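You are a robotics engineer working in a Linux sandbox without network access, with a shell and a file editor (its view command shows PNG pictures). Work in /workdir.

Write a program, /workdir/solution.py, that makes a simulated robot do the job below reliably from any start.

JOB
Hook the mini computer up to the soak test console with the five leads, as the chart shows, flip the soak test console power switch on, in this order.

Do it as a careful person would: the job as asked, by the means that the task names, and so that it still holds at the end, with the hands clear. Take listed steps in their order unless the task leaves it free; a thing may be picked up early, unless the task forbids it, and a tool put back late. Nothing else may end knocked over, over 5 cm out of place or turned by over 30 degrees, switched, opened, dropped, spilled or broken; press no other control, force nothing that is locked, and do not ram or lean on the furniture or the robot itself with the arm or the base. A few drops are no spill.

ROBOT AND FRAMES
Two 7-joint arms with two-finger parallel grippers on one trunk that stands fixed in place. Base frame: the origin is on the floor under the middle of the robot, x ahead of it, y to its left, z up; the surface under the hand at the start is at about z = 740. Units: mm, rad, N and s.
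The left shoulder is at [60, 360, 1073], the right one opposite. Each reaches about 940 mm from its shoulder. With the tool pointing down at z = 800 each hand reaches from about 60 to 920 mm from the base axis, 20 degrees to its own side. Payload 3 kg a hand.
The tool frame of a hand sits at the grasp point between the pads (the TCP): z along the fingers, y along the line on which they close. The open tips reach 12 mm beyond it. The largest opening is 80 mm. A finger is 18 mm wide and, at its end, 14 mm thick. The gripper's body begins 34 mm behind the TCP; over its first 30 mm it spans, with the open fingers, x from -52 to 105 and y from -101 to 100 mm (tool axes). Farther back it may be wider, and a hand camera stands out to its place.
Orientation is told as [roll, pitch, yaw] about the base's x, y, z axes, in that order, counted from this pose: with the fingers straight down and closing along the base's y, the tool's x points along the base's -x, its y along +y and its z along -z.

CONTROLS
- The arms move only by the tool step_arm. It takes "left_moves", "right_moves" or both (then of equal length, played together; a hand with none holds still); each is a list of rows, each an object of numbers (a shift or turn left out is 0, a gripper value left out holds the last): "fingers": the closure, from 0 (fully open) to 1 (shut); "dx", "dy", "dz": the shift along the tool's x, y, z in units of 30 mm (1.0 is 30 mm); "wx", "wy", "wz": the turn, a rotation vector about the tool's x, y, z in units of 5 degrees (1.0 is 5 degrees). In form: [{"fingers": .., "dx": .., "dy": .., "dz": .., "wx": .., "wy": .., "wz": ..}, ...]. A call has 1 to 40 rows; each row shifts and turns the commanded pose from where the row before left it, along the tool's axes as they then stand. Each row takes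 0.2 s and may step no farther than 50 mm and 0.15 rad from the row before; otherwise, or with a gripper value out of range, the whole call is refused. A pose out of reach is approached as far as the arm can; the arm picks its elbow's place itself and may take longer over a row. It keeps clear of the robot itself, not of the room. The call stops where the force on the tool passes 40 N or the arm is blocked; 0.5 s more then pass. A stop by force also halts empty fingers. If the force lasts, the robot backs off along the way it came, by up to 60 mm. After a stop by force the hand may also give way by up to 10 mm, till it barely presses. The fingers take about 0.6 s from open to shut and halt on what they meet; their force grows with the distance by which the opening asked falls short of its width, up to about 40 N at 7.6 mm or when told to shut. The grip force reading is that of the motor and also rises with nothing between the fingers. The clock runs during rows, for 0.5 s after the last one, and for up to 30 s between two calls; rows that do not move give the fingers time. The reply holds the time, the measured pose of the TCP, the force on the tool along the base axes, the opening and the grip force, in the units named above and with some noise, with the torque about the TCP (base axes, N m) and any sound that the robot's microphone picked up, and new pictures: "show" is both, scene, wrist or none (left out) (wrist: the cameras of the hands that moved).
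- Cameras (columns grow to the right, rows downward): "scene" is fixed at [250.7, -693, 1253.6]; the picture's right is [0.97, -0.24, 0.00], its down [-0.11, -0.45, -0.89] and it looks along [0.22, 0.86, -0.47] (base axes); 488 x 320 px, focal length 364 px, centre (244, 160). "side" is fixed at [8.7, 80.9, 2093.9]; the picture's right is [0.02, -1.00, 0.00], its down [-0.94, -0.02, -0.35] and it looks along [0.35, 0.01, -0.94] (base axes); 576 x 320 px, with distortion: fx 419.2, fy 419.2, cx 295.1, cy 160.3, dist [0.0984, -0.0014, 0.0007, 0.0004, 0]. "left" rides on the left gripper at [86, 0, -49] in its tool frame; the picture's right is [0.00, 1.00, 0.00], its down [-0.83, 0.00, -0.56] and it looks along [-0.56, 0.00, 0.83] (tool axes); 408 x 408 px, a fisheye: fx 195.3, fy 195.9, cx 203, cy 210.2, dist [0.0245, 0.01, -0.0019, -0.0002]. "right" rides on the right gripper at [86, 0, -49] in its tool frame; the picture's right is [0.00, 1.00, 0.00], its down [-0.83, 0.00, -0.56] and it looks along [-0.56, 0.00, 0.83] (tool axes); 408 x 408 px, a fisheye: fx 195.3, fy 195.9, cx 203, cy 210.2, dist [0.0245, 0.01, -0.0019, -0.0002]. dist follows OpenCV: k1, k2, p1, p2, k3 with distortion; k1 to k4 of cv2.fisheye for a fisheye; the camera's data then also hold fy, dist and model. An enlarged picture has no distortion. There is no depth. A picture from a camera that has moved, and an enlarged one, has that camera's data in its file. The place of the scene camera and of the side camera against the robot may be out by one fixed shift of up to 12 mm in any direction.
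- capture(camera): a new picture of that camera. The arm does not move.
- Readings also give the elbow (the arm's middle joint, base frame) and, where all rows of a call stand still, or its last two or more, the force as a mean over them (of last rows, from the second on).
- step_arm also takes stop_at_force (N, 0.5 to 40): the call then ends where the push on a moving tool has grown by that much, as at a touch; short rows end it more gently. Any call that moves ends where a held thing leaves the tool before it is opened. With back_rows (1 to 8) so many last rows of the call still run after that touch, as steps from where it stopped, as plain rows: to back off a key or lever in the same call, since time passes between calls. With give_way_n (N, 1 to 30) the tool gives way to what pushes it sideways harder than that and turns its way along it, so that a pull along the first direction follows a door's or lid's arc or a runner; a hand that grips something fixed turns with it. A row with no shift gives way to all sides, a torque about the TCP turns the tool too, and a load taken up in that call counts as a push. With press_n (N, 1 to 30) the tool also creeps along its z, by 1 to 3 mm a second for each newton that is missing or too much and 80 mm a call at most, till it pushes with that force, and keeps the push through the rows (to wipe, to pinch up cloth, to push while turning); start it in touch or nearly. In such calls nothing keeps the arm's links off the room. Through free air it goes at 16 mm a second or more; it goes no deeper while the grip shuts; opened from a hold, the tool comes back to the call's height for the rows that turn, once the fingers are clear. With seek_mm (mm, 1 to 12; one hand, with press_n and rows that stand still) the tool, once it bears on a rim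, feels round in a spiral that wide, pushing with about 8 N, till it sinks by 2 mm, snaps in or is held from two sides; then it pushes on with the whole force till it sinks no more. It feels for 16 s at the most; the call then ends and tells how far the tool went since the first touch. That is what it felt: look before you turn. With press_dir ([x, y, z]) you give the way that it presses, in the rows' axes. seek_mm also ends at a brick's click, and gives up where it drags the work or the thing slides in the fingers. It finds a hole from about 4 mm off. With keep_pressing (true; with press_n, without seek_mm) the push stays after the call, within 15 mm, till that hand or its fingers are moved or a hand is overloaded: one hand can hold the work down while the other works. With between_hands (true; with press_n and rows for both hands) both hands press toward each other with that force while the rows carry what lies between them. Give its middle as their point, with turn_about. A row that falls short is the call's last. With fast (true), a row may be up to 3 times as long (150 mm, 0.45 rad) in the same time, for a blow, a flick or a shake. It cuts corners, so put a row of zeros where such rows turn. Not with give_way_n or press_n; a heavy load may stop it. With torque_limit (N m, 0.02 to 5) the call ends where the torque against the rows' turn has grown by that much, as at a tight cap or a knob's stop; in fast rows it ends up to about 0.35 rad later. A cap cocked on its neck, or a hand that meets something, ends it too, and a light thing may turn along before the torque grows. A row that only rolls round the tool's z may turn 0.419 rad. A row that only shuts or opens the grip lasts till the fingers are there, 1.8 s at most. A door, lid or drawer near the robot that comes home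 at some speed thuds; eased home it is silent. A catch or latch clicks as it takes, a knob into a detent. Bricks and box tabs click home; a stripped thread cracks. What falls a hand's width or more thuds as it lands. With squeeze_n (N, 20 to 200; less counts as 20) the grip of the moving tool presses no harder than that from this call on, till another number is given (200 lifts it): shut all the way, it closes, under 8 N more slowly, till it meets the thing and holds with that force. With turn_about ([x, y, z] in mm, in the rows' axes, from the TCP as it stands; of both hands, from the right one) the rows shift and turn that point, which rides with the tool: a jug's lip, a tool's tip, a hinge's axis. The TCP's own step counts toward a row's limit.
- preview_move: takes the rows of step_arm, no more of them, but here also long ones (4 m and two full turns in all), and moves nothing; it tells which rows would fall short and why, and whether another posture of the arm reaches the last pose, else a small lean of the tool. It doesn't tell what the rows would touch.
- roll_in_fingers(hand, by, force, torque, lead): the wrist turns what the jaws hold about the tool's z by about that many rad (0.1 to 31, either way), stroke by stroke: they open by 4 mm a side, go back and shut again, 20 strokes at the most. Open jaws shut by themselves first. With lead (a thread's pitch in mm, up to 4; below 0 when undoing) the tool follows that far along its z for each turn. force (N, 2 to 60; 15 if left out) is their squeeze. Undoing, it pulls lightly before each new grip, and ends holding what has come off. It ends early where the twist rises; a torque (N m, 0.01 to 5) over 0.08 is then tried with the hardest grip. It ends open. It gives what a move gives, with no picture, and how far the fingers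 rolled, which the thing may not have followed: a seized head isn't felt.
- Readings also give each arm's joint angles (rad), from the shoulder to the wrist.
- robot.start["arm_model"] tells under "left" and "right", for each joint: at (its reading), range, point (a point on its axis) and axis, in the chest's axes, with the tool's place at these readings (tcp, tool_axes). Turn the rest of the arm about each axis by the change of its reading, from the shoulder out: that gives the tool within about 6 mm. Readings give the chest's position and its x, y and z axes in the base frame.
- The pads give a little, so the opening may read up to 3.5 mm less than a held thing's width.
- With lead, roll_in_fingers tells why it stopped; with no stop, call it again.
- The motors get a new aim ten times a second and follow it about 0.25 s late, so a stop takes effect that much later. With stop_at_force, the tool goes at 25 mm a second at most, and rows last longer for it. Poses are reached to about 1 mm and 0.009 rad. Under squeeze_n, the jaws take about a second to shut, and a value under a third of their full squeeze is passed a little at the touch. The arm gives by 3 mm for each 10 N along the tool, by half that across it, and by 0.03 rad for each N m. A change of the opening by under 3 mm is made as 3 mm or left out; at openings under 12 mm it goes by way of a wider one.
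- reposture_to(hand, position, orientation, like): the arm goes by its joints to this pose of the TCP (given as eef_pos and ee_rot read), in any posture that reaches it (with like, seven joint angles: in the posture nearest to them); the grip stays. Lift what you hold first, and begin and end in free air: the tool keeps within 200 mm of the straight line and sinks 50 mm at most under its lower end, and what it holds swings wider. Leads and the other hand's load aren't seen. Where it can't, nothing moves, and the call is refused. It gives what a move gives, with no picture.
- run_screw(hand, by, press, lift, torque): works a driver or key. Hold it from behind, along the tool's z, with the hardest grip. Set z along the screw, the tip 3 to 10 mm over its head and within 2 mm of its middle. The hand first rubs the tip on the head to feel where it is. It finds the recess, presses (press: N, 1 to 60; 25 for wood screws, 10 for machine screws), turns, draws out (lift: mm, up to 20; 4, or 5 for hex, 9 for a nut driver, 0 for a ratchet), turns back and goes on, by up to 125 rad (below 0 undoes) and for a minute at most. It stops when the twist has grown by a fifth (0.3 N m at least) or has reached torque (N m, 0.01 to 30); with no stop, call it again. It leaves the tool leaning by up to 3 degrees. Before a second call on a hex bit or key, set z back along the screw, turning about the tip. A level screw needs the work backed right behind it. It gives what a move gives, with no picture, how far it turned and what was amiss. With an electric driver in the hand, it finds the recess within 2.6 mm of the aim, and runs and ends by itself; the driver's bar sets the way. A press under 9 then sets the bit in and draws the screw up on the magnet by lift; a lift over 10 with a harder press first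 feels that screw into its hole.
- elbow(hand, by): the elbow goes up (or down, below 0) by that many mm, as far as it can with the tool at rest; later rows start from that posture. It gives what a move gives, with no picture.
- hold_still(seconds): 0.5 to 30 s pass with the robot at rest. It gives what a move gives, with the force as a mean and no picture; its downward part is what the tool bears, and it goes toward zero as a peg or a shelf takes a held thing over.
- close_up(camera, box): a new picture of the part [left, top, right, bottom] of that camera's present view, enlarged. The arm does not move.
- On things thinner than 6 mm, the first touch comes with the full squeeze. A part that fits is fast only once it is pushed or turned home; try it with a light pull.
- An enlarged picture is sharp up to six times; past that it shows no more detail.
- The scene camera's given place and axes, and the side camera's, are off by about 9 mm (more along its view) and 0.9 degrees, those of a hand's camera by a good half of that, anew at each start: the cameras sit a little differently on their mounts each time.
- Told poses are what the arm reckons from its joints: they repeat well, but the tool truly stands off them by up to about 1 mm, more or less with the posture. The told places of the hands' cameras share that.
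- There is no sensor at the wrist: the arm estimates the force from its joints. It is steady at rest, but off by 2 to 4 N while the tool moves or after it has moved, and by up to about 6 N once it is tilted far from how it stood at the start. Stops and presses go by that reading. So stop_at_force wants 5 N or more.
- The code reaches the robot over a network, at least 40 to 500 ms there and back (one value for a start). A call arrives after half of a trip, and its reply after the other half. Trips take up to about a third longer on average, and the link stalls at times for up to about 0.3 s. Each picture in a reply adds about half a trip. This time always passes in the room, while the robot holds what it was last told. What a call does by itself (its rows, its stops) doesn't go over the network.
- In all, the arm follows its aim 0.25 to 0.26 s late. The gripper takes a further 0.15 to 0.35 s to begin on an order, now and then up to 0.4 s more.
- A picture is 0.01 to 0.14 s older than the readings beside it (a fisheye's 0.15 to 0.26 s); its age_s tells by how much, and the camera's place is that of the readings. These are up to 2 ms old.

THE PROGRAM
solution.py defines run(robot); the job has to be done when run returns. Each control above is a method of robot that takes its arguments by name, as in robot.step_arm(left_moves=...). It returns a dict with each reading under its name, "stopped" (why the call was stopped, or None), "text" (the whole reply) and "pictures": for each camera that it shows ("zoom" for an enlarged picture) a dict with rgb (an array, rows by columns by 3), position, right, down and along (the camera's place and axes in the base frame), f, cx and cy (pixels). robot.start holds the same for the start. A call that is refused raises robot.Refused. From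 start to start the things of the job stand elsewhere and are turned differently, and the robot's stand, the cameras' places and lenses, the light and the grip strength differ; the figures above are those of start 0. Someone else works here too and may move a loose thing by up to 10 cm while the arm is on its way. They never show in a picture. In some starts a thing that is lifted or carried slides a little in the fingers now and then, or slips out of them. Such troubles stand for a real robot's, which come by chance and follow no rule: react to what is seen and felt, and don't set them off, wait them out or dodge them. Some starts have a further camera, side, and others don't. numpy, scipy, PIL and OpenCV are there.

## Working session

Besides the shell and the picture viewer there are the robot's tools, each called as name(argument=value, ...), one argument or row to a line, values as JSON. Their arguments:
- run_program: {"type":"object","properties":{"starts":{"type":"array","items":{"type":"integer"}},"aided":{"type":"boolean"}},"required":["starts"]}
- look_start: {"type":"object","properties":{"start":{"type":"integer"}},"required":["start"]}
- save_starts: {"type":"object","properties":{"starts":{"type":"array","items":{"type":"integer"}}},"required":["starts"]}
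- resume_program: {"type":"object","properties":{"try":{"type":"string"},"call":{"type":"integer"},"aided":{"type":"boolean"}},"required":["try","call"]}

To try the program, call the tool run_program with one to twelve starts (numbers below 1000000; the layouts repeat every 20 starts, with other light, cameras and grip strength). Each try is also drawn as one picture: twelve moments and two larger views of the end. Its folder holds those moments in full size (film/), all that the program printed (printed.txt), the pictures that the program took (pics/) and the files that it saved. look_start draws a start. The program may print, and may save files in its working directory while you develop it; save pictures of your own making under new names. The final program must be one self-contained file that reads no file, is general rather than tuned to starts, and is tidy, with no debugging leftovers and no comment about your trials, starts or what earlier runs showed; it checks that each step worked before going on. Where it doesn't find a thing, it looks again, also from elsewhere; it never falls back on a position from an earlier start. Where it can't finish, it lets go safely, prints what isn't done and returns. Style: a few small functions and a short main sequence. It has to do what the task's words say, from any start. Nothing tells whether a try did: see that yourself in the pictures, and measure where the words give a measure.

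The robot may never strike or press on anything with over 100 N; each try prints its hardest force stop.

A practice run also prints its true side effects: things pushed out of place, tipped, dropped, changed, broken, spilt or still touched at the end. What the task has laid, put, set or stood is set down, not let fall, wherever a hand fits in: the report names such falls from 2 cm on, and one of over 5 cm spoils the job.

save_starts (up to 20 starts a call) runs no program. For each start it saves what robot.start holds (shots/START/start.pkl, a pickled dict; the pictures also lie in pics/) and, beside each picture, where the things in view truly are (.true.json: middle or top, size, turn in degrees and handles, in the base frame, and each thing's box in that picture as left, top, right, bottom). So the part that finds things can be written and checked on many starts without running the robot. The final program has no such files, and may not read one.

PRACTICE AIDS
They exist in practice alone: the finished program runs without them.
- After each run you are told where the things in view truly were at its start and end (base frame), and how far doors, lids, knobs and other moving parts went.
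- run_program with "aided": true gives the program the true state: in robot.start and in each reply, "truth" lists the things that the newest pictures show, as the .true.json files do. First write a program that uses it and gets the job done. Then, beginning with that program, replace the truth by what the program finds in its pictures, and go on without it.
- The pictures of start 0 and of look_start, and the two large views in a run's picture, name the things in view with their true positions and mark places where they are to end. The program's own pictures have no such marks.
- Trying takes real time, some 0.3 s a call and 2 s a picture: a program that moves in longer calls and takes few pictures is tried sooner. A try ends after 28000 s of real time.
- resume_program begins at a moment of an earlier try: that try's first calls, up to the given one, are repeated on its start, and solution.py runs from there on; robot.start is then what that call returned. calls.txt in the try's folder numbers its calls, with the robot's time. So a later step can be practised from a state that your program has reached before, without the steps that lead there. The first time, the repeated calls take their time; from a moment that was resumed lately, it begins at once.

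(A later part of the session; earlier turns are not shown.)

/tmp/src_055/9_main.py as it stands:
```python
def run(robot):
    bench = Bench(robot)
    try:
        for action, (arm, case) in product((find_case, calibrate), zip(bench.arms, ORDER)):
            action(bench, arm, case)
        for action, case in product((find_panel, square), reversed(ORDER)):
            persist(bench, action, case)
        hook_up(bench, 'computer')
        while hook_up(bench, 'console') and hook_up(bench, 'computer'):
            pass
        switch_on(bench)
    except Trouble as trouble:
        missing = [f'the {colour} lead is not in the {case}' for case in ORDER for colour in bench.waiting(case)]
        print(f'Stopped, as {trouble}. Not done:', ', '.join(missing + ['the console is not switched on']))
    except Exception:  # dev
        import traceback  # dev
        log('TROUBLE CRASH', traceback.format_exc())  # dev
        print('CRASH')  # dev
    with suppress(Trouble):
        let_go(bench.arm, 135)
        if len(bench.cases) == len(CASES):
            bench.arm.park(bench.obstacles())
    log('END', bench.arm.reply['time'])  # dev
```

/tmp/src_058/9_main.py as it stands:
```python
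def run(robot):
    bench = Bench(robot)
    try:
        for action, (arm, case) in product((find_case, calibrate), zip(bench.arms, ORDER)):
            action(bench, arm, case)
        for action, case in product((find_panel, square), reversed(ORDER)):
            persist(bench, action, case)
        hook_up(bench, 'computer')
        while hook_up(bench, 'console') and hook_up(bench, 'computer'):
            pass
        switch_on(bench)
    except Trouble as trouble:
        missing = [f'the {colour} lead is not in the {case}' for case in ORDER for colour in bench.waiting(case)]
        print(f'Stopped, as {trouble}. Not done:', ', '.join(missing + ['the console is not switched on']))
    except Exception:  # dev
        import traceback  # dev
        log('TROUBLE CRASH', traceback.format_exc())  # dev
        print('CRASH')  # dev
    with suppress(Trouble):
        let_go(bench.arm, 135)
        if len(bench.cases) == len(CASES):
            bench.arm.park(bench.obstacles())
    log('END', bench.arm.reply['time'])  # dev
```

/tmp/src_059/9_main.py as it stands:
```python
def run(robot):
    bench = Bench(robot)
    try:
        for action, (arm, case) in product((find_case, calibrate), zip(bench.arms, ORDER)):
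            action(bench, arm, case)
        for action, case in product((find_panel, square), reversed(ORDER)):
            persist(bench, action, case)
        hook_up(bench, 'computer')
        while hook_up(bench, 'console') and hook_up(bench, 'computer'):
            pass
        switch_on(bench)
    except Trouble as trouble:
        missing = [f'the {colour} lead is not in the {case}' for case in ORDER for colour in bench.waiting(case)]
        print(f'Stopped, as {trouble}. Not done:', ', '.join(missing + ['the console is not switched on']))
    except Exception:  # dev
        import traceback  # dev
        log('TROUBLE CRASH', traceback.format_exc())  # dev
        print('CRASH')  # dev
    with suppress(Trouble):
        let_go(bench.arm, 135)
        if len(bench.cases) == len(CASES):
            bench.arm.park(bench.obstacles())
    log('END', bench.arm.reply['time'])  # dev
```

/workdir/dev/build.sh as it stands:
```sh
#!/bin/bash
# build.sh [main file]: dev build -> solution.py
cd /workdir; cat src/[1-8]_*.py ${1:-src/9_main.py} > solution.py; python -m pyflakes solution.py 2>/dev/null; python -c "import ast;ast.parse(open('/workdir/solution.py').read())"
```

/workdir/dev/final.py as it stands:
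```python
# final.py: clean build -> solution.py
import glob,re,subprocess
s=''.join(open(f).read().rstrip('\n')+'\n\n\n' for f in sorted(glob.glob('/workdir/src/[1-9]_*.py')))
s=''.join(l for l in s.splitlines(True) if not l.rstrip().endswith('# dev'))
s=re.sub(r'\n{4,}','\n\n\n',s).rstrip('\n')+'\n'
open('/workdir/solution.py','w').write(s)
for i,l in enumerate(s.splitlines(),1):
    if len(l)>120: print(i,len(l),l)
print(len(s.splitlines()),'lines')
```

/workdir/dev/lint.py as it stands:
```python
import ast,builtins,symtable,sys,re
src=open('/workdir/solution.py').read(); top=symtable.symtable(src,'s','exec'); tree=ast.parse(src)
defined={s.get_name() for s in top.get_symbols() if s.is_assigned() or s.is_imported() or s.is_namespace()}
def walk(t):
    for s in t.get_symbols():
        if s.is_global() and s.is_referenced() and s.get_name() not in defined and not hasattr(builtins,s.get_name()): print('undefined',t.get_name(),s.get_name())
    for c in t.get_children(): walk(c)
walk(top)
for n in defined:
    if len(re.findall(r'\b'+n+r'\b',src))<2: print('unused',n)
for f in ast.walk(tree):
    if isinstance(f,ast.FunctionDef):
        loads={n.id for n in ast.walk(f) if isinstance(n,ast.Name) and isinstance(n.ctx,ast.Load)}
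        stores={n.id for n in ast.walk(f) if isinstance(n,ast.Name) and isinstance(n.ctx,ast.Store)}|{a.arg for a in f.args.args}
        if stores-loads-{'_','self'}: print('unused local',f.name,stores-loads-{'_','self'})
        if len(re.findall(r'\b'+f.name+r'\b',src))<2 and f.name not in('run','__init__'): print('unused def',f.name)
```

```bash
cd /workdir; cat src/4_leads.py src/5_bench.py src/6_plan.py
```

```text
def relative_to_table(rgb, hidden):
    """The colours of a picture as shares of those of the bare table nearby."""
    shares = rgb / np.percentile(rgb[hidden == hidden.min()], 78, axis=0)
    bare = np.float32(~hidden & (shares.max(2) > 0.4) & (np.ptp(shares, axis=2) < 0.22))[::4, ::4, None].repeat(3, 2)
    nearby = (cv2.blur(bare * rgb[::4, ::4], (31, 31)) + 0.1) / (cv2.blur(bare, (31, 31)) + 0.001)
    table = cv2.medianBlur(np.where(bare, rgb[::4, ::4], nearby).astype(np.uint8), 31)
    return cv2.GaussianBlur(rgb, (0, 0), 0.6) / (cv2.resize(table, hidden.shape) + 1.0)


class Sight:
    """The leads in a view: how much of each one's colour the pixels show."""

    def __init__(self, view, solids):
        self.view = view
        size = len(view.rgb)
        rows, columns = np.mgrid[:size, :size]
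        hidden = np.uint8(behind_hand(columns - view.picture['cx'], rows - view.picture['cy'], view.picture['f']))
        for pose, low, high in solids:
            points = place(pose, brick(low - [2, 3, 0], high + 3))
            points = points[(points - view.position) @ view.axes[:, 2] > 30]
            if len(points):
                cv2.fillConvexPoly(hidden, cv2.convexHull(view.pixels(points).astype(np.int32)), 1)
        ratio = relative_to_table(view.rgb, hidden > 0)
        tint = ratio - ratio.mean(2, keepdims=True)
        hues = np.array([hue - np.mean(hue) for hue in HUES.values()])
        strength = np.linalg.norm(hues, axis=1)
        along = tint @ hues.T / strength
        scale = view.picture['f'] / (view.position[2] - TABLE)
        deep = cv2.erode(hidden, np.ones((int(20 * scale),) * 2))
        shares = along / strength * (along >= along.max(2, keepdims=True)) * (1 - deep[..., None])
        shares = np.clip(shares / np.clip(0.7 * np.percentile(shares, 99.93, axis=(0, 1)), 0.38, 0.7) - 0.1, 0, 1)
        pale = np.clip(2 - 5 * np.linalg.norm(tint, axis=2) / (ratio.mean(2) + 0.15), 0, 1)
        dark = np.clip(2 - 2.8 * ratio.max(2), 0, 1) * pale * (1 - hidden)
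        shows = dict(zip(HUES, np.moveaxis(shares, 2, 0)), hidden=hidden,
                     black=cv2.morphologyEx(dark, cv2.MORPH_TOPHAT, np.ones((int(36 * scale),) * 2)))
        self.shows = {name: image.astype(np.float32) for name, image in shows.items()}

    def at(self, colour, points):
        """How much of a colour is seen at a table of points."""
        return np.nan_to_num(self.view.sample(self.shows[colour], points), nan=colour == 'hidden')

    def rays(self, colour, poses, start, turns):
        """For each pose and turn, how much of a colour lies on a short ray from a point ahead of the pose."""
        rays = np.c_[np.cos(turns), np.sin(turns), 0 * turns][:, None] * np.arange(4, 21, 4)[:, None] + [start, 0, -2]
        return self.at(colour, place(poses, rays.reshape(-1, 3))).reshape(-1, len(turns), 5).mean(2)

    def match(self, colour, middles):
        """How well a plug's body, with its middle at each pose, fills its outline and has a cable behind it."""
        plug, fan = PLUGS[colour], np.linspace(-0.45, 0.45, 7)
        edge = outline(plug.body, plug.width, (0.6, 1.6, 3))
        rise = plug.height * (0.25 if plug.round else 0.45)
        seen = np.min([self.at(colour, place(middles, np.insert(edge, 2, z, axis=1))) for z in (-rise, rise)], axis=0)
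        rear, front, right, left = np.subtract(*np.split(seen, 2, axis=1)).reshape(-1, 3, 4, 6).mean((1, 3)).T
        behind = self.rays(colour, middles, -plug.body / 2 - 3, np.pi + fan).max(1)
        ahead = self.rays(colour, middles, plug.body / 2 + 3, fan).max(1)
        return 0.5 * np.minimum(left, right) + 0.1 * (left + right + rear + behind - ahead) + 0.2 * front

    def plugs(self, colour, area, heading):
        """Poses and scores of the best likenesses of a plug in an area (pose, low, high), given its likely heading."""
        def rate(middles):
            return self.match(colour, middles) - 0.12 * np.maximum(0.5 - np.cos(middles[:, 3] - heading), 0)

        plug, (pose, low, high) = PLUGS[colour], area
        spots = place(pose, lattice(np.arange(low[0], high[0], 3), np.arange(low[1], high[1], 3), [0]))
        spots[:, 2] = TABLE + plug.height / 2
        fill = self.at(colour, spots[:, None] + lattice([-4, 0, 4], [-4, 0, 4], [0])).mean(1)
        middles = lattice(np.argsort(-fill)[:250], np.arange(24) * np.pi / 12)
        middles = np.c_[spots[middles[:, 0].astype(int)], middles[:, 1]]
        scores, found = rate(middles), []
        while len(found) < 3 and len(scores):
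            middle, score = search(rate, middles[np.argmax(scores)], (3, 3, 0, 0.25), (7, 7, 1, 7), 3)
            middle[3] = (middle[3] + np.pi) % (2 * np.pi) - np.pi
            found.append((shifted(middle, plug.body / 2), score))
            elsewhere = np.linalg.norm((middles - middle)[:, :2], axis=1) > 25
            middles, scores = middles[elsewhere], scores[elsewhere]
        return sorted(found, key=lambda item: -item[1])

    def cable(self, colour, plug):
        """Points along the cable behind a plug, as far as it can be followed."""
        poses, fan = [shifted(plug, -PLUGS[colour].body - 6)], np.linspace(-0.6, 0.6, 13)
        seen = 1
        while len(poses) < min(seen + 4, 25):
            scores = self.rays(colour, poses[-1][None], 0, np.pi + fan)[0] - 0.1 * abs(fan)
            poses.append(shifted(poses[-1] + [0, 0, 0, fan[np.argmax(scores)]], -8))
            seen = len(poses) if scores.max() > 0.12 else seen
        return np.array(poses)[:seen, :3]

    def flanked(self, colour, pose):
        """Whether another lead lies so close along a plug that a firm grip would pinch it."""
        plug = PLUGS[colour]
        strip = lattice(np.arange(-9, 10, 2) - FIRM.back, plug.width / 2 + np.arange(1.5, 4), [3 - plug.height / 2])
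        return any(self.at(other, place(pose, strip * [1, side, 1])[None]).mean() > 0.4
                   for other in HUES if other != colour for side in (-1, 1))

    def clutter(self, colour, poses, ground):
        """For each pose of a plug, the share of some ground (x and y from it) that is unseen or under other leads."""
        points = place(poses, np.insert(ground, 2, 2 - PLUGS[colour].height / 2, axis=1))
        return np.max([self.at(other, points) for other in self.shows if other != colour], axis=0).mean(1)


# ---------------------------------------------------------------- the bench

class Bench:
    """The two arms, and what is known of the things on the table."""

    def __init__(self, robot):
        left, right = self.arms = Arm(robot, 'left'), Arm(robot, 'right')
        left.other, right.other = right, left
        self.arm = left       # the one at work
        self.shunned = None   # the one that has just failed
        self.setbacks = 0
        self.cases = {}       # the poses of their first sockets
        self.seated = set()   # (colour, case)
        self.sight = None     # the latest survey
        self.edge = {}        # for each case, how far before it the table is known to reach
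        self.loose = {}       # the poses of the plugs that it shows, by colour
        self.grips = {}       # the light grips that they can be taken with
        self.balked = []      # (colour, grip) that failed since the last step that worked
        self.misses = Counter()  # how often each lead has missed its socket
        self.ajar = None      # the colour of a plug that sticks in its socket without being home

    def socket(self, colour, case):
        """Pose of the socket that the chart gives to a lead."""
        return shifted(self.cases[case], left=-SOCKETS[case][CHART[colour][case]].along)

    def waiting(self, case):
        """The leads still to be plugged into a case, in their order."""
        return [colour for colour in ORDER[case] if (colour, case) not in self.seated]

    def boxes(self):
        return [(pose, *np.array(CASES[case])) for case, pose in self.cases.items()]

    def solids(self):
        """The cases, the plugs in them and the rocker."""
        plugs = [(self.socket(*plug), np.array([-48, -9, -42]), np.array([0, 9, 4])) for plug in self.seated]
        return self.boxes() + plugs + [(self.cases['console'], SWITCH - [12, 10, 12], SWITCH + [18, 10, 2])]

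    def neighbours(self, colour):
        """The other loose plugs, and the sleeves behind them."""
        others = [(other, pose) for other, pose in self.loose.items() if other != colour]
        return ([(pose, *extent(other)) for other, pose in others]
                + [(shifted(pose, -PLUGS[other].body), *SLEEVE) for other, pose in others])

    def obstacles(self):
        """What a swinging arm keeps off: also the table with the leads, and the chart behind the cases."""
        return self.solids() + [(np.zeros(4), np.full(3, -2000), np.array([2000, 2000, TABLE + 25])),
                                (self.cases['console'], np.array([200, -600, 0]), np.array([500, 700, 330]))]

    def room(self, stances, opening):
        """How far a hand keeps from the cases and the plugs in them on its way through stances."""
        way = [stances[0]] + route(stances, 15, 0.15)
        return clearance(np.vstack([hand_points(stance, opening) for stance in way]), self.solids())

    def fits(self, colour, poses, grip):
        """For each pose of a plug, whether a hand can take it there with a grip."""
        hand = place(poses, hand_points(holding(colour, np.zeros(4), grip), gape(colour, grip)))
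        return (clearance(hand, self.solids()) > 3) & (clearance(hand, self.neighbours(colour)) > 0.5)

    def enlist(self, *stances):
        """Park one arm and send the other, the one that has more room for all these stances, to the first."""
        offers = []
        for arm in sorted(self.arms, key=lambda arm: arm is not self.arm):
            goals, slack = arm.postures(*stances)
            if len(goals):
                offers.append((min(slack.max(), 0.3) + 0.1 * (arm is self.arm) - (arm is self.shunned), arm, goals))
                log('  offer', arm.side, slack.max())  # dev
                if offers[-1][0] > 0.3:
                    break
        if not offers:
            raise NoWay('neither arm reaches there')
        _, self.arm, goals = max(offers, key=lambda offer: offer[0])
        self.arm.other.park(self.obstacles())
        self.arm.swing(self.obstacles(), stances[0], goals)
        return self.arm


def extent(colour):
    """Lowest and highest corner of a plug, from its pose."""
    plug = PLUGS[colour]
    return np.array([[-plug.body, -plug.width / 2, -plug.height / 2], [plug.tip / 2, plug.width / 2, plug.height / 2]])


def find_case(bench, arm, case):
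    """Find a case roughly from where a hand stands high above it, or else from other places at that height."""
    start = arm.stance
    arm.open_wide()
    for aside in (0, 50, -50):
        arm.slide(shifted(start, -abs(aside), aside))
        pose, score = (spot_computer if case == 'computer' else spot_console)(arm.look())
        log('SPOT', case, pose, score)  # dev
        if score > 0.25:
            bench.cases[case] = pose
            return
    raise Trouble(f'the {case} is not seen')


def calibrate(bench, arm, case):
    """Find how the hand's camera truly sits, from its view of the pads against the bare table."""
    bench.arm = arm
    for beyond in (145, 190, 240):
        end = CASES[case][SIDE[case] > 0][1]
        stance = np.r_[place(bench.cases[case], [-10, end + SIDE[case] * beyond, 50]), 0, -0.35]
        arm.swing(bench.obstacles(), stance, arm.postures(stance)[0])
        opening = arm.grip(36)
        view = arm.look(stance[:3] + lattice([-9, 9], [-36, 36], [-6, 12]) @ tool_axes(stance).T)
        shift, score = fit_eye(view, arm.measured(), opening)
        log('EYE', arm.side, shift, score)  # dev
        if score > 0.3:
            arm.eye = shift
            return arm.park(bench.obstacles())
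    raise Trouble(f'the {arm.side} camera does not see its fingers')


def overlook(bench, case, left=0):
    """Bring a hand, open, to where it sees a case's panel and the table before it."""
    stance = np.r_[place(bench.cases[case], [-103, left - 100 + 40 * SIDE[case], 200]), 0, -0.2]
    arm = bench.arm if np.linalg.norm((bench.arm.stance - stance) * [1, 1, 1, 500, 500]) < 25 else bench.enlist(stance)
    arm.open_wide()
    return arm


def read_panel(bench, case, view):
    """Bring a case's pose and the plugs in it up to date by a view of its panel; tell whether that shows it."""
    sight = Sight(view, [])
    filled = {colour: SOCKETS[case][CHART[colour][case]] for colour, where in bench.seated if where == case}
    free = [socket for socket in SOCKETS[case].values() if socket not in filled.values()]
    pose, score = fit_panel(view, bench.cases[case], free,
                            [(socket, PLUGS[colour], sight.shows[colour]) for colour, socket in filled.items()])
    log('PANEL', case, pose, 'moved', local(bench.cases[case], pose[:3]), score, bench.arm.side)  # dev
    if score < 0.35:
        return False
    bench.cases[case] = pose
    bench.ajar = None
    for colour, plug in PLUGS.items():
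        top = place(bench.socket(colour, case), lattice([-26, -20, -14], [-3, 0, 3], [plug.height / 2]))[None]
        shows, hidden = sight.at(colour, top).mean(), sight.at('hidden', top).mean()
        log('  seated' if colour in filled else '  empty', colour, float(shows), float(hidden))  # dev
        if colour in filled and shows + hidden < 0.25:
            bench.seated.remove((colour, case))
        elif colour not in filled and shows > 0.6:
            bench.ajar = colour
    return True


def find_panel(bench, case):
    """Look at a case's panel; if it is not where it was, look for the case from higher up."""
    for ahead in (0, 40, -40):
        view = overlook(bench, case).look(place(bench.cases[case], lattice([-45, 10], [45, -240], [0])))
        if read_panel(bench, case, view):
            return
        find_case(bench, bench.enlist(np.r_[place(bench.cases[case], [ahead, -100, 320]), 0, 0]), case)
    raise Trouble(f'the sockets of the {case} are not found')


def this_end(bench, case, found):
    """Of some likenesses of a plug, those that can be the lead's end for a case: the likeliest first."""
    others = [box for box in bench.boxes() if box[0] is not bench.cases[case]]
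    found = [(plug, score) for plug, score in found if clearance(place(plug, [[9, 0, 0]]), others) > 0]
    if case == 'console':
        return found
    found = [(plug, score) for plug, score in found
             if np.sin(plug[3]) > -0.5 or local(bench.cases[case], plug[:3])[1] > -265]
    return sorted((item for item in found if item[1] > 0.7 * found[0][1]), key=lambda item: -item[0][1])


def survey(bench, case):
    """Look at a case and find the loose plugs that belong to it, from other places too if one is missing."""
    find_panel(bench, case)
    bench.loose, pose, side = {}, bench.cases[case], SIDE[case]
    scores = dict.fromkeys(bench.waiting(case), 0.25)
< truncated lines 271-276 >
... - 250), (50, middle + 250)
        view = overlook(bench, case, left).look(place(pose, lattice([-250, 0], [middle - 230, middle + 230], [-40])))
        sight = Sight(view, bench.boxes())
        bench.sight = bench.sight if left else sight
        for colour in missing:
            found = sight.plugs(colour, area, 1.2 * side)
            log('  seen', colour, *[np.r_[local(pose, plug[:3])[:2], plug[3], score] for plug, score in found], truly(view, colour, found[0][0]))  # dev
            found = this_end(bench, case, found)
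            if found and found[0][1] > scores[colour]:
                bench.loose[colour], scores[colour] = found[0]
    bench.edge.setdefault(case, max([150] + [-local(pose, plug[:3])[0] for plug in bench.loose.values()]))


def truly(view, colour, pose):  # dev
    found = [shifted(np.r_[t['centre'], np.radians(t['yaw'] + 90)], t['size'][2] / 2 - PLUGS[colour].tip) for t in view.truth or [] if t['name'].startswith(colour) and 'plug' in t['name']]  # dev
    return min([np.r_[local(pose, t[:3]), (t[3] - pose[3] + np.pi) % (2 * np.pi) - np.pi] for t in found], key=np.linalg.norm, default=None)  # dev


# ---------------------------------------------------------------- planning

def covered(bench, colour, poses, back, reach=18):
    """For each pose of a plug, how much other leads cover the ground where the fingers come down to take it."""
    edge = PLUGS[colour].width / 2 + np.arange(2, reach, 2)
    return bench.sight.clutter(colour, poses, lattice(np.arange(-9, 10, 3) - back, np.r_[-edge, edge]))


def crossed(bench, colour):
    """Whether another lead runs across a plug's front."""
    pose, plug = bench.loose[colour][None], PLUGS[colour]
    beside = lattice(np.arange(-14, plug.tip + 5, 2), plug.width / 2 + np.array([4, 7]))
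    return all(bench.sight.clutter(colour, pose, beside * [1, side])[0] > 0.06 for side in (-1, 1))


def tangled(bench, colour):
    """Whether other leads are in the way of taking a plug firmly and lifting it."""
    return crossed(bench, colour) or covered(bench, colour, bench.loose[colour][None], FIRM.back)[0] > 0.03


def grips(bench, colour):
    """The light grips that a plug can be taken with where it lies, the best first."""
    pose, body = bench.loose[colour][None], PLUGS[colour].body
    failed = [grip.back for other, grip in bench.balked if other == colour and grip != FIRM]
    backs = {back: abs(back - 17) / 30 + 2 * covered(bench, colour, pose, back, 7)[0]
             for back in range(-3, body + 5, 5) if all(abs(back - other) > 7 for other in failed)}
    options = (Grip(back, LIGHT.height - 2 * abs(tilt), tilt, skew)
               for back, tilt, skew in product(backs, (0, 0.17, -0.3, 0.33, 0.45, -0.55), (0, 0.3, -0.3, 0.55, -0.55))
               if min(tilt * (back + 5 - body), tilt * (back - 5)) < 1.7)  # the fingers' low edge is beside the body
    return sorted((grip for grip in options if bench.fits(colour, pose, grip)[0]),
                  key=lambda grip: backs[grip.back] + abs(grip.tilt) + 1.5 * abs(grip.skew))


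def cramped(bench, colour):
    """Whether a plug lies too close to a case to be taken squarely."""
    pose = bench.loose[colour]
    return all(bench.room([holding(colour, pose, grip)], gape(colour, grip)) < 3 for grip in (LIGHT, FIRM))


def stroke(bench, case, colour):
    """How far out a plug has to come for the hand to fit between it and the cases."""
    plug, out = bench.loose[colour], place(bench.cases[case] * [0, 0, 0, 1], [-1, 0, 0])
    for length in range(30, 150, 5):
        if bench.room([holding(colour, plug + np.r_[out, 0] * (length - 5), LIGHT)], 30) > 3:
            break
    return length


def lane(bench, case, colour):
    """The ground that raking a plug out sweeps."""
    points = local(bench.cases[case], place(bench.loose[colour], [[PLUGS[colour].tip, 0, 0], [-60, 0, 0]]))
    return (bench.cases[case], points.min(0) - [stroke(bench, case, colour) + 40, 8, 50],
            points.max(0) + [0, 8, 50])


def corridor(bench, case, colour, reach=40):
    """The ground that a lead's cable comes to lie on when it is plugged in, so far toward the other case."""
    socket = bench.socket(colour, case)
    out = min(local(socket, bench.loose.get(colour, socket)[:3])[0], -120)
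    right, left = sorted(SIDE[case] * np.array([-reach, 20]))
    return socket, np.array([out - 15, right, -99]), np.array([0, left, 0])


def inside(colour, poses, zones, margin=0):
    """For each pose of a plug, whether it comes within a margin of one of the zones."""
    return np.zeros(len(poses), bool) | (clearance(place(poses, brick(*extent(colour))), zones) < margin)


def way_cost(bench, case, colour, poses, anchor):
    """What speaks against drawing a plug to each pose: the distance, slack in its cable, and leads on the way."""
    now, points = bench.loose[colour], poses[:, :3]
    distance = np.linalg.norm(points - now[:3], axis=1)
    slack = np.maximum(np.linalg.norm(now[:3] - anchor) - np.linalg.norm(points - anchor, axis=1), 0)
    outward = max(np.cos(now[3] - bench.cases[case][3]), 0)  # slack that way pushes cables off the table
    swept = np.concatenate([np.linspace(anchor, now[:3] + share * (points - now[:3]), 14, axis=1)[:, 3:-3]
                            for share in (0.3, 0.6, 1)], axis=1)
    path = np.linspace(place(now, [-12, 0, 0]), place(poses, [-12, 0, 0]), 80, axis=1)
    hanging = sum(bench.sight.at(other, path) for other in HUES if (other, case) in bench.seated)
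    hanging = hanging * (local(bench.cases[case], path)[..., 0] > -160)
    near = np.outer(distance, np.linspace(0, 1, 80)) < 45  # such a cable may lie on this lead and catch the fingers
    return (distance + (3 + 12 * outward ** 2) * slack + 200 * (clearance(swept, bench.neighbours(colour)) < 5)
            + (hanging * (150 + 1000 * near)).max(1) + 600 * crossed(bench, colour) * (local(now, points)[:, 0] > -20))


def ground_cost(bench, case, colour, poses):
    """What speaks against a plug lying at each pose: other leads there, ground needed later, and its lead's length."""
    earlier = bench.waiting(case)[:bench.waiting(case).index(colour)]
    zones = [corridor(bench, case, other) for other in earlier]
    zones += [lane(bench, case, other) for other in bench.loose if other != colour and cramped(bench, other)]
    under = bench.sight.clutter(colour, poses, brick(*extent(colour))[:, :2])
    cost = (2000 * (covered(bench, colour, poses, FIRM.back) + under) + 3 * np.maximum(300 - poses[:, 0], 0)
            + 1300 * inside(colour, poses, zones) + 300 * inside(colour, poses, zones, 8)
            + 250 * inside(colour, poses, [corridor(bench, case, other, 300) for other in earlier])
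            + 400 * inside(colour, poses, bench.neighbours(colour), 22))
    if case == 'console':
        other_end = place(bench.socket(colour, 'computer'), [-42, 0, 0])
        cost += 100 * np.maximum(np.linalg.norm(place(poses, [-45, 0, 0]) - other_end, axis=1) - 380, 0)
    return cost


def spots(bench, case, colour, least):
    """Poses, so far off at least, that a plug can be drawn to and taken from again: the best first."""
    now, cable = bench.loose[colour], bench.sight.cable(colour, bench.loose[colour])
    anchor = cable[-1] - [0, SIDE[case] * 8 * (25 - len(cable)), 0]  # the cable swings about it
    points = lattice(np.arange(-min(bench.edge[case], 210), -50, 5), np.arange(*GROUND[case], 8), [0])
    points = place(np.r_[bench.cases[case][:2], now[2], bench.cases[case][3]], points)
    points = points[np.linalg.norm(points - now[:3], axis=1) > least]
    poses = np.c_[points, np.arctan2(*(points - anchor)[:, 1::-1].T)]
    cost = way_cost(bench, case, colour, poses, anchor) + ground_cost(bench, case, colour, poses)
    order, grip = np.argsort(cost)[:700], FIRM if colour == bench.waiting(case)[0] else LIGHT
    for shift in (0, 6):
        order = order[bench.fits(colour, poses[order] + [shift, 0, 0, 0], grip)]
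    for turn in (-0.2, 0.2):  # its cable may turn it when it is let go
        cost[order] += 60 * ~bench.fits(colour, poses[order] + [3, 0, 0, turn], grip)
    order = order[np.argsort(cost[order])]
    log('  spot costs', cost[order][:60:12])  # dev
    return poses[order]


def carry(bench, case, colour, start, goal):
    """Stances that lead a held plug from one stance to another, far enough out to turn the hand.

    A plug that points at the case goes along it first, and high, so that its cable pushes nothing off the table.
    """
    pose, corners = bench.cases[case], [start, goal]
    outward = -np.r_[np.cos(pose[3]), np.sin(pose[3]), 0, 0, 0]
    if np.cos(bench.loose[colour][3] - pose[3]) > 0.7:
        along = 0.4 * start + 0.6 * goal
        along -= outward * max((along - start) @ outward, 0)
        corners = [shifted(stance, up=33) for stance in (start, along, goal)]
    for out in range(35, 200, 10):
        way = [start, *[stance + outward * max(out + local(pose, stance[:3])[0], 0) for stance in corners], goal]
        if bench.room(way, 20) > min(bench.room([start], 20), bench.room([goal], 20), 9) - 1:
            break
    return [b for a, b in zip(way, way[1:]) if np.linalg.norm(b - a) > 0.01]


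def approach(start, goal):
    """Stances that lead a held plug to its socket: high, and close along the panel, so that its cable bows least."""
    start, above = (np.r_[stance[:2], goal[2] + 25, stance[3:]] for stance in (start, goal))
    return [start, shifted(above, left=0.7 * local(goal, start[:3])[1]), above, goal]


def lookout(bench, stance):
    """The stance above a low one from which a hand, wide open, looks at what it is to take."""
    for up in (62, 80, 105):
        if bench.room([shifted(stance, up=up)], 80) > 8:
            break
    return shifted(stance, up=up)


def rakes(bench, case, colour):
    """Ways to rake a plug out, the best first: where the fingers come down, how far they go, if to the table."""
    pose, plug, needed, found = bench.cases[case], PLUGS[colour], stroke(bench, case, colour), []
    body = local(pose, place(bench.loose[colour], brick(*extent(colour))))
    cable = local(pose, bench.sight.cable(colour, bench.loose[colour]))
    lead = np.vstack([body, cable + [2, 0, 0]])
    middle = local(pose, place(bench.loose[colour], [-plug.body / 2 - 3, 0, 0]))
    places = [(0, middle)] + [(6 + 8 * count, spot) for count, spot in enumerate(cable) if count > 1]
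    for (behind, spot), margin in product(places, (11, 5)):
        edge = lead[abs(lead[:, 1] - spot[1]) < 16, 0].max() + margin
        point = place(pose, [edge, spot[1], -41 if behind else -37.5])
        clutter = bench.sight.clutter(colour, np.r_[point[:2], TABLE + plug.height / 2, pose[3]][None],
                                      lattice([0, 3, 6], np.arange(-14, 15, 4)))[0]
        length = min(needed + margin + 0.5 * max(behind - 25, 0), max(edge + 135, 35))
        for awkward, turn, tilt in (0, 0, 0.1), (3, 0, 0.25), (8, 0, 0.42), (25, np.pi, -0.5), (35, np.pi, -0.75):
            stance = poking(point, pose[3] + turn, tilt)
            room = bench.room([shifted(stance, -back * np.cos(turn)) for back in (3, 40)], NARROW)
            if room > 1 and clearance(hand_points(stance, NARROW), bench.neighbours(colour)) > 1:
                cost = behind + awkward + 200 * clutter * bool(behind) + 6 * max(6 - room, 0) - 3 * margin
                found.append((cost, stance, length * np.cos(turn), bool(behind)))
    return [option[1:] for option in sorted(found, key=lambda option: option[0])]


def plucks(bench, case, colour):
    """Stances that span a plug lying along a case with open fingers: first those well clear of the seated plugs."""
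    pose = bench.cases[case]
    middle = local(pose, place(bench.loose[colour], [-PLUGS[colour].body / 2, 0, 0]))
    stances = (poking(place(pose, [middle[0] - out, middle[1] + SIDE[case] * aside, -41]), pose[3] + np.pi, tilt)
               for aside, out, tilt in product((0, 10, 20), (1, 4, 7, 10), (-0.55, -0.7, -0.85)))
    stances = [stance for stance in stances
               if bench.room([stance], WIDE) > 1 and clearance(hand_points(stance, WIDE), bench.neighbours(colour)) > 1]
    return sorted(stances, key=lambda stance: bench.room([shifted(stance, up=-15)], WIDE) < 0)


def shoves(bench, colour):
    """Ways to push a plug back by its tip, past the plugs beside it: where the fingers start and end."""
    pose, plug = bench.loose[colour], PLUGS[colour]
    for left, turn, tilt in product((0, 6, -6), (np.pi / 2, -np.pi / 2), (0, 0.3)):
        heading = (pose[3] + turn + np.pi) % (2 * np.pi) - np.pi
        start, end = (poking(place(pose, [plug.tip + ahead, left, 4.5 - plug.height / 2]), heading, tilt)
                      for ahead in (22, -32))
        swept = np.vstack([hand_points(stance, NARROW) for stance in np.linspace(start, end, 8)])
        if clearance(swept, bench.solids()) > 3 and clearance(swept, bench.neighbours(colour)) > 0:
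            yield start, end


def choices(bench, case, tried):
    """Steps that bring the work on, each with its lead, the most urgent first."""
    pose, first = bench.cases[case], bench.waiting(case)[0]
    outermost = sorted(bench.loose, key=lambda colour: local(pose, bench.loose[colour][:3])[0])
    free = [colour for colour in outermost if bench.grips[colour]]

    def clearing(zone, owner):
        return [(move, colour) for colour in free if colour != owner and tried[move, colour] < 4
                and inside(colour, bench.loose[colour][None], [zone])]

    if bench.ajar:
        yield push_on, bench.ajar
    for colour in outermost:
        if cramped(bench, colour) and (colour == first or tried[rake, colour] < 8):
            if colour in free and tried[move, colour] < 2 + tried[rake, colour]:
                yield move, colour
            yield from clearing(lane(bench, case, colour), colour)
            yield from sorted([(rake, colour), (pluck, colour)], key=lambda way: tried[way] + 3 * (way[0] is pluck))
    if first in free:
        yield from clearing(corridor(bench, case, first), first)
        log('  covered', first, covered(bench, first, bench.loose[first][None], FIRM.back))  # dev
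        if tangled(bench, first) and tried[stage, first] <= tried[plug_in, first]:
            yield stage, first
        if tried[plug_in, first] <= 2 * tried[move, first] + 1 and (first, FIRM) not in bench.balked:
            yield plug_in, first
        yield from ((step, first) for step in (move, plug_in))
    if first in bench.loose:
        around = bench.loose[first], *extent(first) + [[-25], [25]]
        crowd = [colour for colour in outermost if inside(colour, bench.loose[colour][None], [around])]
        remedies = [(move, colour) for colour in crowd if colour in free and colour != first]
        remedies += [(shove, colour) for colour in sorted(crowd, key=lambda colour: colour != first)] + [(rake, first)]
        yield from sorted(remedies, key=lambda remedy: tried[remedy] // (1 + (remedy[0] is move)))
```

```bash
cd /workdir; bash dev/build.sh; wc -l solution.py; cat dev/sm.py | head -60; ls runs | tail -8
```

```text
1487 solution.py
# sm.py runprefix : one line of steps per try + anomalies
import sys,glob,re,numpy as np
def nums(s): return [float(x) for x in re.findall(r'-?\d+\.?\d*(?:e-?\d+)?',s)]
for d in sorted(glob.glob(f'/workdir/runs/{sys.argv[1]}*')):
    out=[];pic=0;notes=[]
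    for l in open(d+'/log.txt'):
        l=re.sub(' +',' ',l).replace('np.float64','').strip(); w=l.split()
        if not w: continue
        if w[0]=='pic': pic=w[1]
        elif w[0]=='STEP': out.append(('|' if w[3]=='console' and w[1]!='square' and not any('|' in o for o in out) else '')+{'square':'Q','shove':'V','push_on':'O'}.get(w[1],w[1][0].upper())+w[2][:3])
        elif w[0]=='TROUBLE': out.append('!'); notes.append(f'{pic}:{l[8:110]}')
        elif w[0]=='REFUSED': notes.append(f'{pic}:refused')
        elif w[0]=='SEEK': out.append('~')
        elif w[0]=='END': out.append('END '+w[1])
        elif w[0]=='EYE' and nums(l)[-1]<0.5: notes.append(l)
        elif w[0]=='PANEL' and (nums(l)[-1]<0.45 or int(pic)>5 and max(map(abs,nums(l)[4:7]))>28): notes.append(f'{pic}:panel {nums(l)[4:]}')
        elif w[0]=='seated' and sum(nums(l))<0.6: notes.append(f'{pic}:{l}')
        elif w[0]=='hover':
            n=nums(l)
            if n[4]<0.5 or len(n)>8 and (abs(n[5])>4 or abs(n[6])>4 or abs(n[8])>0.12): notes.append(f'{pic}:{l}')
        elif w[0]=='seen':
            n=nums(l)
            if n[3]<0.45 or len(n)>15 and (np.hypot(*n[12:14])>10 or abs(n[15])>0.3): notes.append(f'{pic}:seen {w[1]} {n[:4]} {n[12:14]}')
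        elif w[0]=='socket':
            n=nums(l)
            if n[3]<0.5 or len(n)>6 and (abs(n[4])>4 or abs(n[6])>2): notes.append(f'{pic}:{l}')
        elif w[0]=='SWITCH': out.append('sw')
        if w[0] in 'lr' and ('pop' in l or 'thud' in l): notes.append(f'{pic}:'+l[l.index('[\'heard'):])
    print(d.split('/')[-1],' '.join(out)[:520], out[-1] if len(' '.join(out))>520 else '')
    for n in notes[:int(sys.argv[2]) if len(sys.argv)>2 else 12]: print('    ',n[:130])
059_start305
059_start306
059_start307
059_start308
059_start309
059_start310
059_start311
061_start310
```

run_program(
  starts=[330,350,370,321],
  aided=true,
)

```text
start 330: the program ran to its end; ended at 1791 s after 948 calls; force stops 4, the hardest at 42 N; side effects: none; picture: runs/062_start330/film.png
truly, at the start (base frame, mm): red power lead middle [358.0, 123.0, 745.0]; red power plug middle [349.0, 358.0, 746.0], turned 1.0 degrees; red power plug middle [393.0, -110.0, 747.0], turned -163.0 degrees; black video lead middle [437.0, 174.0, 742.0]; black video plug middle [438.0, 413.0, 745.0], turned 0.0 degrees; black video plug middle [436.0, -64.0, 745.0], turned 180.0 degrees; blue usb lead middle [288.0, 33.0, 742.0]; blue usb plug middle [272.0, 270.0, 745.0], turned 4.0 degrees; blue usb plug middle [303.0, -204.0, 745.0], turned -176.0 degrees; yellow network lead middle [377.0, 25.0, 743.0]; yellow network plug middle [390.0, 259.0, 746.0], turned 1.0 degrees; yellow network plug middle [366.0, -212.0, 746.0], turned 179.0 degrees; green sound lead middle [350.0, 181.0, 743.0]; green sound plug middle [398.0, 411.0, 745.0], turned -8.0 degrees; green sound plug middle [315.0, -49.0, 745.0], turned -179.0 degrees; soak test console power switch middle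 [505.0, -116.0, 839.0], turned to -0.0 degrees (shut 0.0, open 26.0)
truly, at the end (base frame, mm): red power lead middle [395.0, 198.0, 761.0]; red power plug middle [483.0, 377.0, 782.0], turned -89.0 degrees; red power plug middle [484.0, 45.0, 782.0], turned -89.0 degrees; black video lead middle [376.0, 216.0, 756.0]; black video plug middle [482.0, 343.0, 781.0], turned -90.0 degrees; black video plug middle [482.0, 81.0, 781.0], turned -90.0 degrees; blue usb lead middle [391.0, 105.0, 766.0]; blue usb plug middle [483.0, 273.0, 782.0], turned -88.0 degrees; blue usb plug middle [483.0, -58.0, 782.0], turned -90.0 degrees; yellow network lead middle [381.0, 96.0, 755.0]; yellow network plug middle [486.0, 240.0, 782.0], turned -89.0 degrees; yellow network plug middle [486.0, -23.0, 782.0], turned -90.0 degrees; green sound lead middle [397.0, 66.0, 762.0]; green sound plug middle [486.0, 181.0, 782.0], turned -90.0 degrees; green sound plug middle [487.0, -92.0, 782.0], turned -90.0 degrees; soak test console power switch middle [535.0, -124.0, 839.0], turned to 26.0 degrees (shut 0.0, open 26.0)
truly, parts that move: soak test console power switch turns from 0 (shut) to 26 (open) degrees: -0 at the start, -0 to 26 on the way, 26 at the end

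start 350: the program ran to its end; ended at 1282 s after 792 calls; force stops 4, the hardest at 44 N; side effects: none; picture: runs/062_start350/film.png
truly, at the start (base frame, mm): red power lead middle [358.0, 123.0, 745.0]; red power plug middle [349.0, 358.0, 746.0], turned 1.0 degrees; red power plug middle [393.0, -110.0, 747.0], turned -163.0 degrees; black video lead middle [437.0, 174.0, 742.0]; black video plug middle [438.0, 413.0, 745.0], turned 0.0 degrees; black video plug middle [436.0, -64.0, 745.0], turned 180.0 degrees; blue usb lead middle [288.0, 33.0, 742.0]; blue usb plug middle [272.0, 270.0, 745.0], turned 4.0 degrees; blue usb plug middle [303.0, -204.0, 745.0], turned -176.0 degrees; yellow network lead middle [377.0, 25.0, 743.0]; yellow network plug middle [390.0, 259.0, 746.0], turned 1.0 degrees; yellow network plug middle [366.0, -212.0, 746.0], turned 179.0 degrees; green sound lead middle [350.0, 181.0, 743.0]; green sound plug middle [398.0, 411.0, 745.0], turned -8.0 degrees; green sound plug middle [315.0, -49.0, 745.0], turned -179.0 degrees; soak test console power switch middle [505.0, -116.0, 839.0], turned to -0.0 degrees (shut 0.0, open 26.0)
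truly, at the end (base frame, mm): red power lead middle [399.0, 190.0, 765.0]; red power plug middle [483.0, 376.0, 782.0], turned -88.0 degrees; red power plug middle [483.0, 45.0, 782.0], turned -90.0 degrees; black video lead middle [377.0, 213.0, 757.0]; black video plug middle [482.0, 343.0, 781.0], turned -90.0 degrees; black video plug middle [482.0, 81.0, 782.0], turned -90.0 degrees; blue usb lead middle [392.0, 104.0, 767.0]; blue usb plug middle [483.0, 273.0, 782.0], turned -88.0 degrees; blue usb plug middle [483.0, -58.0, 782.0], turned -90.0 degrees; yellow network lead middle [380.0, 99.0, 755.0]; yellow network plug middle [486.0, 240.0, 782.0], turned -89.0 degrees; yellow network plug middle [486.0, -23.0, 782.0], turned -90.0 degrees; green sound lead middle [393.0, 69.0, 762.0]; green sound plug middle [487.0, 181.0, 782.0], turned -90.0 degrees; green sound plug middle [487.0, -92.0, 782.0], turned -90.0 degrees; soak test console power switch middle [535.0, -124.0, 839.0], turned to 26.0 degrees (shut 0.0, open 26.0)
truly, parts that move: soak test console power switch turns from 0 (shut) to 26 (open) degrees: -0 at the start, -0 to 26 on the way, 26 at the end

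start 370: the program ran to its end; ended at 1128 s after 777 calls; force stops 3, the hardest at 44 N; side effects: none; picture: runs/062_start370/film.png
truly, at the start (base frame, mm): red power lead middle [358.0, 123.0, 745.0]; red power plug middle [349.0, 358.0, 746.0], turned 1.0 degrees; red power plug middle [393.0, -110.0, 747.0], turned -163.0 degrees; black video lead middle [437.0, 174.0, 742.0]; black video plug middle [438.0, 413.0, 745.0], turned 0.0 degrees; black video plug middle [436.0, -64.0, 745.0], turned 180.0 degrees; blue usb lead middle [288.0, 33.0, 742.0]; blue usb plug middle [272.0, 270.0, 745.0], turned 4.0 degrees; blue usb plug middle [303.0, -204.0, 745.0], turned -176.0 degrees; yellow network lead middle [377.0, 25.0, 743.0]; yellow network plug middle [390.0, 259.0, 746.0], turned 1.0 degrees; yellow network plug middle [366.0, -212.0, 746.0], turned 179.0 degrees; green sound lead middle [350.0, 181.0, 743.0]; green sound plug middle [398.0, 411.0, 745.0], turned -8.0 degrees; green sound plug middle [315.0, -49.0, 745.0], turned -179.0 degrees; soak test console power switch middle [505.0, -116.0, 839.0], turned to -0.0 degrees (shut 0.0, open 26.0)
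truly, at the end (base frame, mm): red power lead middle [391.0, 199.0, 764.0]; red power plug middle [483.0, 377.0, 782.0], turned -89.0 degrees; red power plug middle [480.0, 54.0, 782.0], turned -47.0 degrees; black video lead middle [371.0, 222.0, 757.0]; black video plug middle [482.0, 344.0, 781.0], turned -90.0 degrees; black video plug middle [481.0, 90.0, 782.0], turned -94.0 degrees; blue usb lead middle [383.0, 116.0, 761.0]; blue usb plug middle [482.0, 274.0, 782.0], turned -89.0 degrees; blue usb plug middle [473.0, -49.0, 782.0], turned -95.0 degrees; yellow network lead middle [372.0, 109.0, 755.0]; yellow network plug middle [485.0, 240.0, 782.0], turned -89.0 degrees; yellow network plug middle [479.0, -15.0, 782.0], turned -94.0 degrees; green sound lead middle [384.0, 77.0, 764.0]; green sound plug middle [485.0, 182.0, 782.0], turned -90.0 degrees; green sound plug middle [475.0, -83.0, 782.0], turned -94.0 degrees; soak test console power switch middle [521.0, -118.0, 839.0], turned to 26.0 degrees (shut 0.0, open 26.0)
truly, parts that move: soak test console power switch turns from 0 (shut) to 26 (open) degrees: -0 at the start, -0 to 26 on the way, 26 at the end

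start 321: the program ran to its end; ended at 1133 s after 754 calls; force stops 2, the hardest at 42 N; side effects: none; picture: runs/062_start321/film.png
truly, at the start (base frame, mm): red power lead middle [384.0, 24.0, 742.0]; red power plug middle [430.0, 257.0, 746.0], turned -11.0 degrees; red power plug middle [338.0, -210.0, 746.0], turned 169.0 degrees; black video lead middle [477.0, 165.0, 742.0]; black video plug middle [488.0, 403.0, 745.0], turned -2.0 degrees; black video plug middle [467.0, -74.0, 745.0], turned 178.0 degrees; blue usb lead middle [329.0, 202.0, 742.0]; blue usb plug middle [345.0, 439.0, 745.0], turned -4.0 degrees; blue usb plug middle [314.0, -35.0, 745.0], turned 176.0 degrees; yellow network lead middle [442.0, 87.0, 742.0]; yellow network plug middle [438.0, 325.0, 746.0], turned 1.0 degrees; yellow network plug middle [447.0, -152.0, 746.0], turned -179.0 degrees; green sound lead middle [373.0, 170.0, 742.0]; green sound plug middle [386.0, 409.0, 745.0], turned -3.0 degrees; green sound plug middle [354.0, -68.0, 745.0], turned 173.0 degrees; soak test console power switch middle [566.0, -127.0, 839.0], turned to -0.0 degrees (shut 0.0, open 26.0)
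truly, at the end (base frame, mm): red power lead middle [439.0, 204.0, 760.0]; red power plug middle [533.0, 360.0, 782.0], turned -87.0 degrees; red power plug middle [534.0, 46.0, 782.0], turned -91.0 degrees; black video lead middle [424.0, 205.0, 756.0]; black video plug middle [532.0, 326.0, 781.0], turned -88.0 degrees; black video plug middle [532.0, 82.0, 782.0], turned -90.0 degrees; blue usb lead middle [436.0, 96.0, 766.0]; blue usb plug middle [533.0, 256.0, 782.0], turned -90.0 degrees; blue usb plug middle [533.0, -57.0, 782.0], turned -91.0 degrees; yellow network lead middle [425.0, 101.0, 758.0]; yellow network plug middle [536.0, 223.0, 782.0], turned -90.0 degrees; yellow network plug middle [536.0, -22.0, 782.0], turned -90.0 degrees; green sound lead middle [427.0, 42.0, 759.0]; green sound plug middle [537.0, 165.0, 782.0], turned -90.0 degrees; green sound plug middle [537.0, -91.0, 782.0], turned -90.0 degrees; soak test console power switch middle [585.0, -123.0, 839.0], turned to 26.0 degrees (shut 0.0, open 26.0)
truly, parts that move: soak test console power switch turns from 0 (shut) to 26 (open) degrees: -0 at the start, -0 to 26 on the way, 26 at the end
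```

```bash
cd /workdir; python dev/sm.py 062 14
```

```text
062_start321 Mbla Pgre Mred Pyel Sblu Pblu Pbla Sred ! Pred |Myel Mbla Pbla Sred ! Pred Myel Pyel Myel Syel Syel Pyel Mgre Sblu Pblu Sgre Pgre sw sw END 1132.7 
     8:panel [31.05, 10.18, 0.0, 0.6349364]
     36:the hand came down on something
     46:seen red [-149.03, -152.61, -1.44, 0.44] [-0.94, 1.99]
     49:seen red [-147.64, -150.97, -1.35, 0.4] [-0.98, 0.92]
     53:seen red [-146.6, -149.64, -1.36, 0.39] [-1.71, 1.57]
     54:seen red [-150.94, -147.22, -1.65, 0.39] [0.0, 5.54]
     55:seen red [-150.29, -151.6, -1.7, 0.39] [-4.57, 4.31]
     56:hover red [2.24 2.48 0. ] 0.15 0.43 truly [-4.04 -0.32 0. -0.38]
     56:the hand came down on something
     58:seen red [-146.13, -149.46, -1.32, 0.4] [-1.27, -2.41]
     59:seen red [-147.8, -147.2, -1.3, 0.37] [1.29, -1.35]
     60:seen red [-149.31, -151.47, -1.72, 0.38] [-2.72, 0.1]
     61:hover red [ 0.11 -4.07 0. ] -0.34 0.46 truly [-1.85 1.11 0. 0.07]
062_start330 Mgre Mbla Pgre Pyel Sblu Pblu Pbla Sred Pred |Mgre Rbla Sbla ! Pbla Mbla Sbla Pbla ! Sbla Pbla ! Sbla Pbla ~ Sred Pred Mred Myel Sred Pred Syel Pyel Mgre Sblu Pblu Pgre sw sw END 1791.2 
     49:seen red [-125.45, -146.31, -1.41, 0.81] [-2.28, -3.83]
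     50:the hand came down on something
     53:refused
     60:the fingers did not shut on the black plug alone
     66:hover black [ 4.83 -2.89 0. ] 0.07 0.8 truly [-4.59 1.3 4.5 0.07]
     66:the fingers did not shut on the black plug alone
     73:socket [-2.84 1.81 0. ] 0.3947898 in hand [-2.1 -0.37 6. -0.02]
     76:hover red [-0.43 2.71 0. ] 0.02 0.96 truly [-0.18 -2.94 1. -0.16]
     78:seen red [-132.33, -101.12, -1.44, 0.84] [-31.44, 2.05]
     79:hover red [-0.91 2.29 0. ] -0.0 0.9 truly [-30.53 -0.28 0. -3.1 ]
     79:refused
     80:hover red [-0.63 2.48 0. ] 0.01 0.96 truly [-30.81 -0.02 0. -3.11]
     82:seen red [-126.21, -117.9, -1.38, 0.83] [-31.1, 2.59]
062_start350 Mgre Mbla Pgre Pyel Sblu Pblu Pbla Sred Pred |Mgre Rbla Sbla ! Pbla Sred Pred Mred Myel Sred Pred Syel Pyel Mgre Sblu Pblu Pgre sw sw END 1282.0 
     49:seen red [-126.17, -146.56, -1.36, 0.78] [-3.58, -3.4]
     50:the hand came down on something
     53:hover black [ 7.99 -2.24 0. ] -0.03 0.49 truly [-9.89 1.36 -0.5 0.06]
     54:socket [-0.01 1.2 0. ] 0.86075824 in hand [-9.33 1.57 -2. 0. ]
     57:hover red [ 0.35 -0.11 0. ] 0.02 0.93 truly [-3.32 -3.46 1. -0.26]
     59:seen red [-130.51, -102.14, -1.45, 0.84] [-33.24, -0.66]
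     60:hover red [ 0.97 -1.01 0. ] -0.02 0.88 truly [-34.22 -0.33 0. -3.12]
     60:refused
     61:hover red [ 0.04 -0.58 0. ] 0.0 0.97 truly [-33.29 -0.07 0. -3.14]
     63:seen red [-125.25, -101.23, -1.34, 0.83] [-32.75, -0.1]
062_start370 Mgre Mbla Sgre Pgre Pyel Sblu Pblu Pbla Sred Pred |Myel Mgre Mred Rbla Pbla Sred Myel Pred Mred Pred Syel Pyel Sblu Pblu Pgre sw sw END 1127.5 
     42:hover red [ 7.3 -1.48 0. ] 0.01 0.87 truly [-4.67 1.11 0. 0.01]
     52:seen red [-120.35, -151.11, -1.33, 0.77] [-3.99, -8.07]
     53:hover red [-0.35 -0.99 0. ] 0.0 0.95 truly [-3.64 -7.09 1. -0.52]
     55:seen red [-197.35, -68.96, -1.63, 0.75] [-32.19, 0.88]
     58:seen red [-196.93, -69.3, -1.63, 0.78] [-32.25, 0.89]
     62:seen red [-197.14, -69.14, -1.65, 0.76] [-32.42, 0.87]
     63:hover red [ 0.38 -2.3 0. ] -0.04 0.9 truly [-32.91 1.85 0. 3.14]
     65:seen red [-150.23, -75.07, -1.34, 0.81] [-32.27, 0.98]
     68:seen red [-172.87, -98.4, -1.54, 0.79] [-32.07, 0.37]
     69:hover red [ 1.82 -1.2 0. ] 0.0 0.89 truly [-33.88 1.68 0. 3.14]
     69:refused
     70:hover red [ 1.29 -1.39 0. ] 0.0 0.97 truly [-33.36 1.76 0. -3.14]
     72:seen red [-97.14, -52.66, -0.61, 0.74] [-32.77, 1.06]
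     73:hover red [2.84 0.11 0. ] -0.01 0.89 truly [-35.62 0.48 0. 3.14]
```

```bash
cd /workdir; python dev/final.py; python dev/lint.py; wc -l solution.py; grep -n "log(\|# dev\|truth\|pickle\|open(" solution.py | head; cp solution.py /tmp/solution_063.py; rm -rf /tmp/src_063; cp -r src /tmp/src_063
```

```text
1433 lines
unused run
unused local shove {'attempt', 'case'}
1433 solution.py
409:        self.shade = np.log(cv2.GaussianBlur(self.rgb.mean(2), (0, 0), 0.8) + 8)
```

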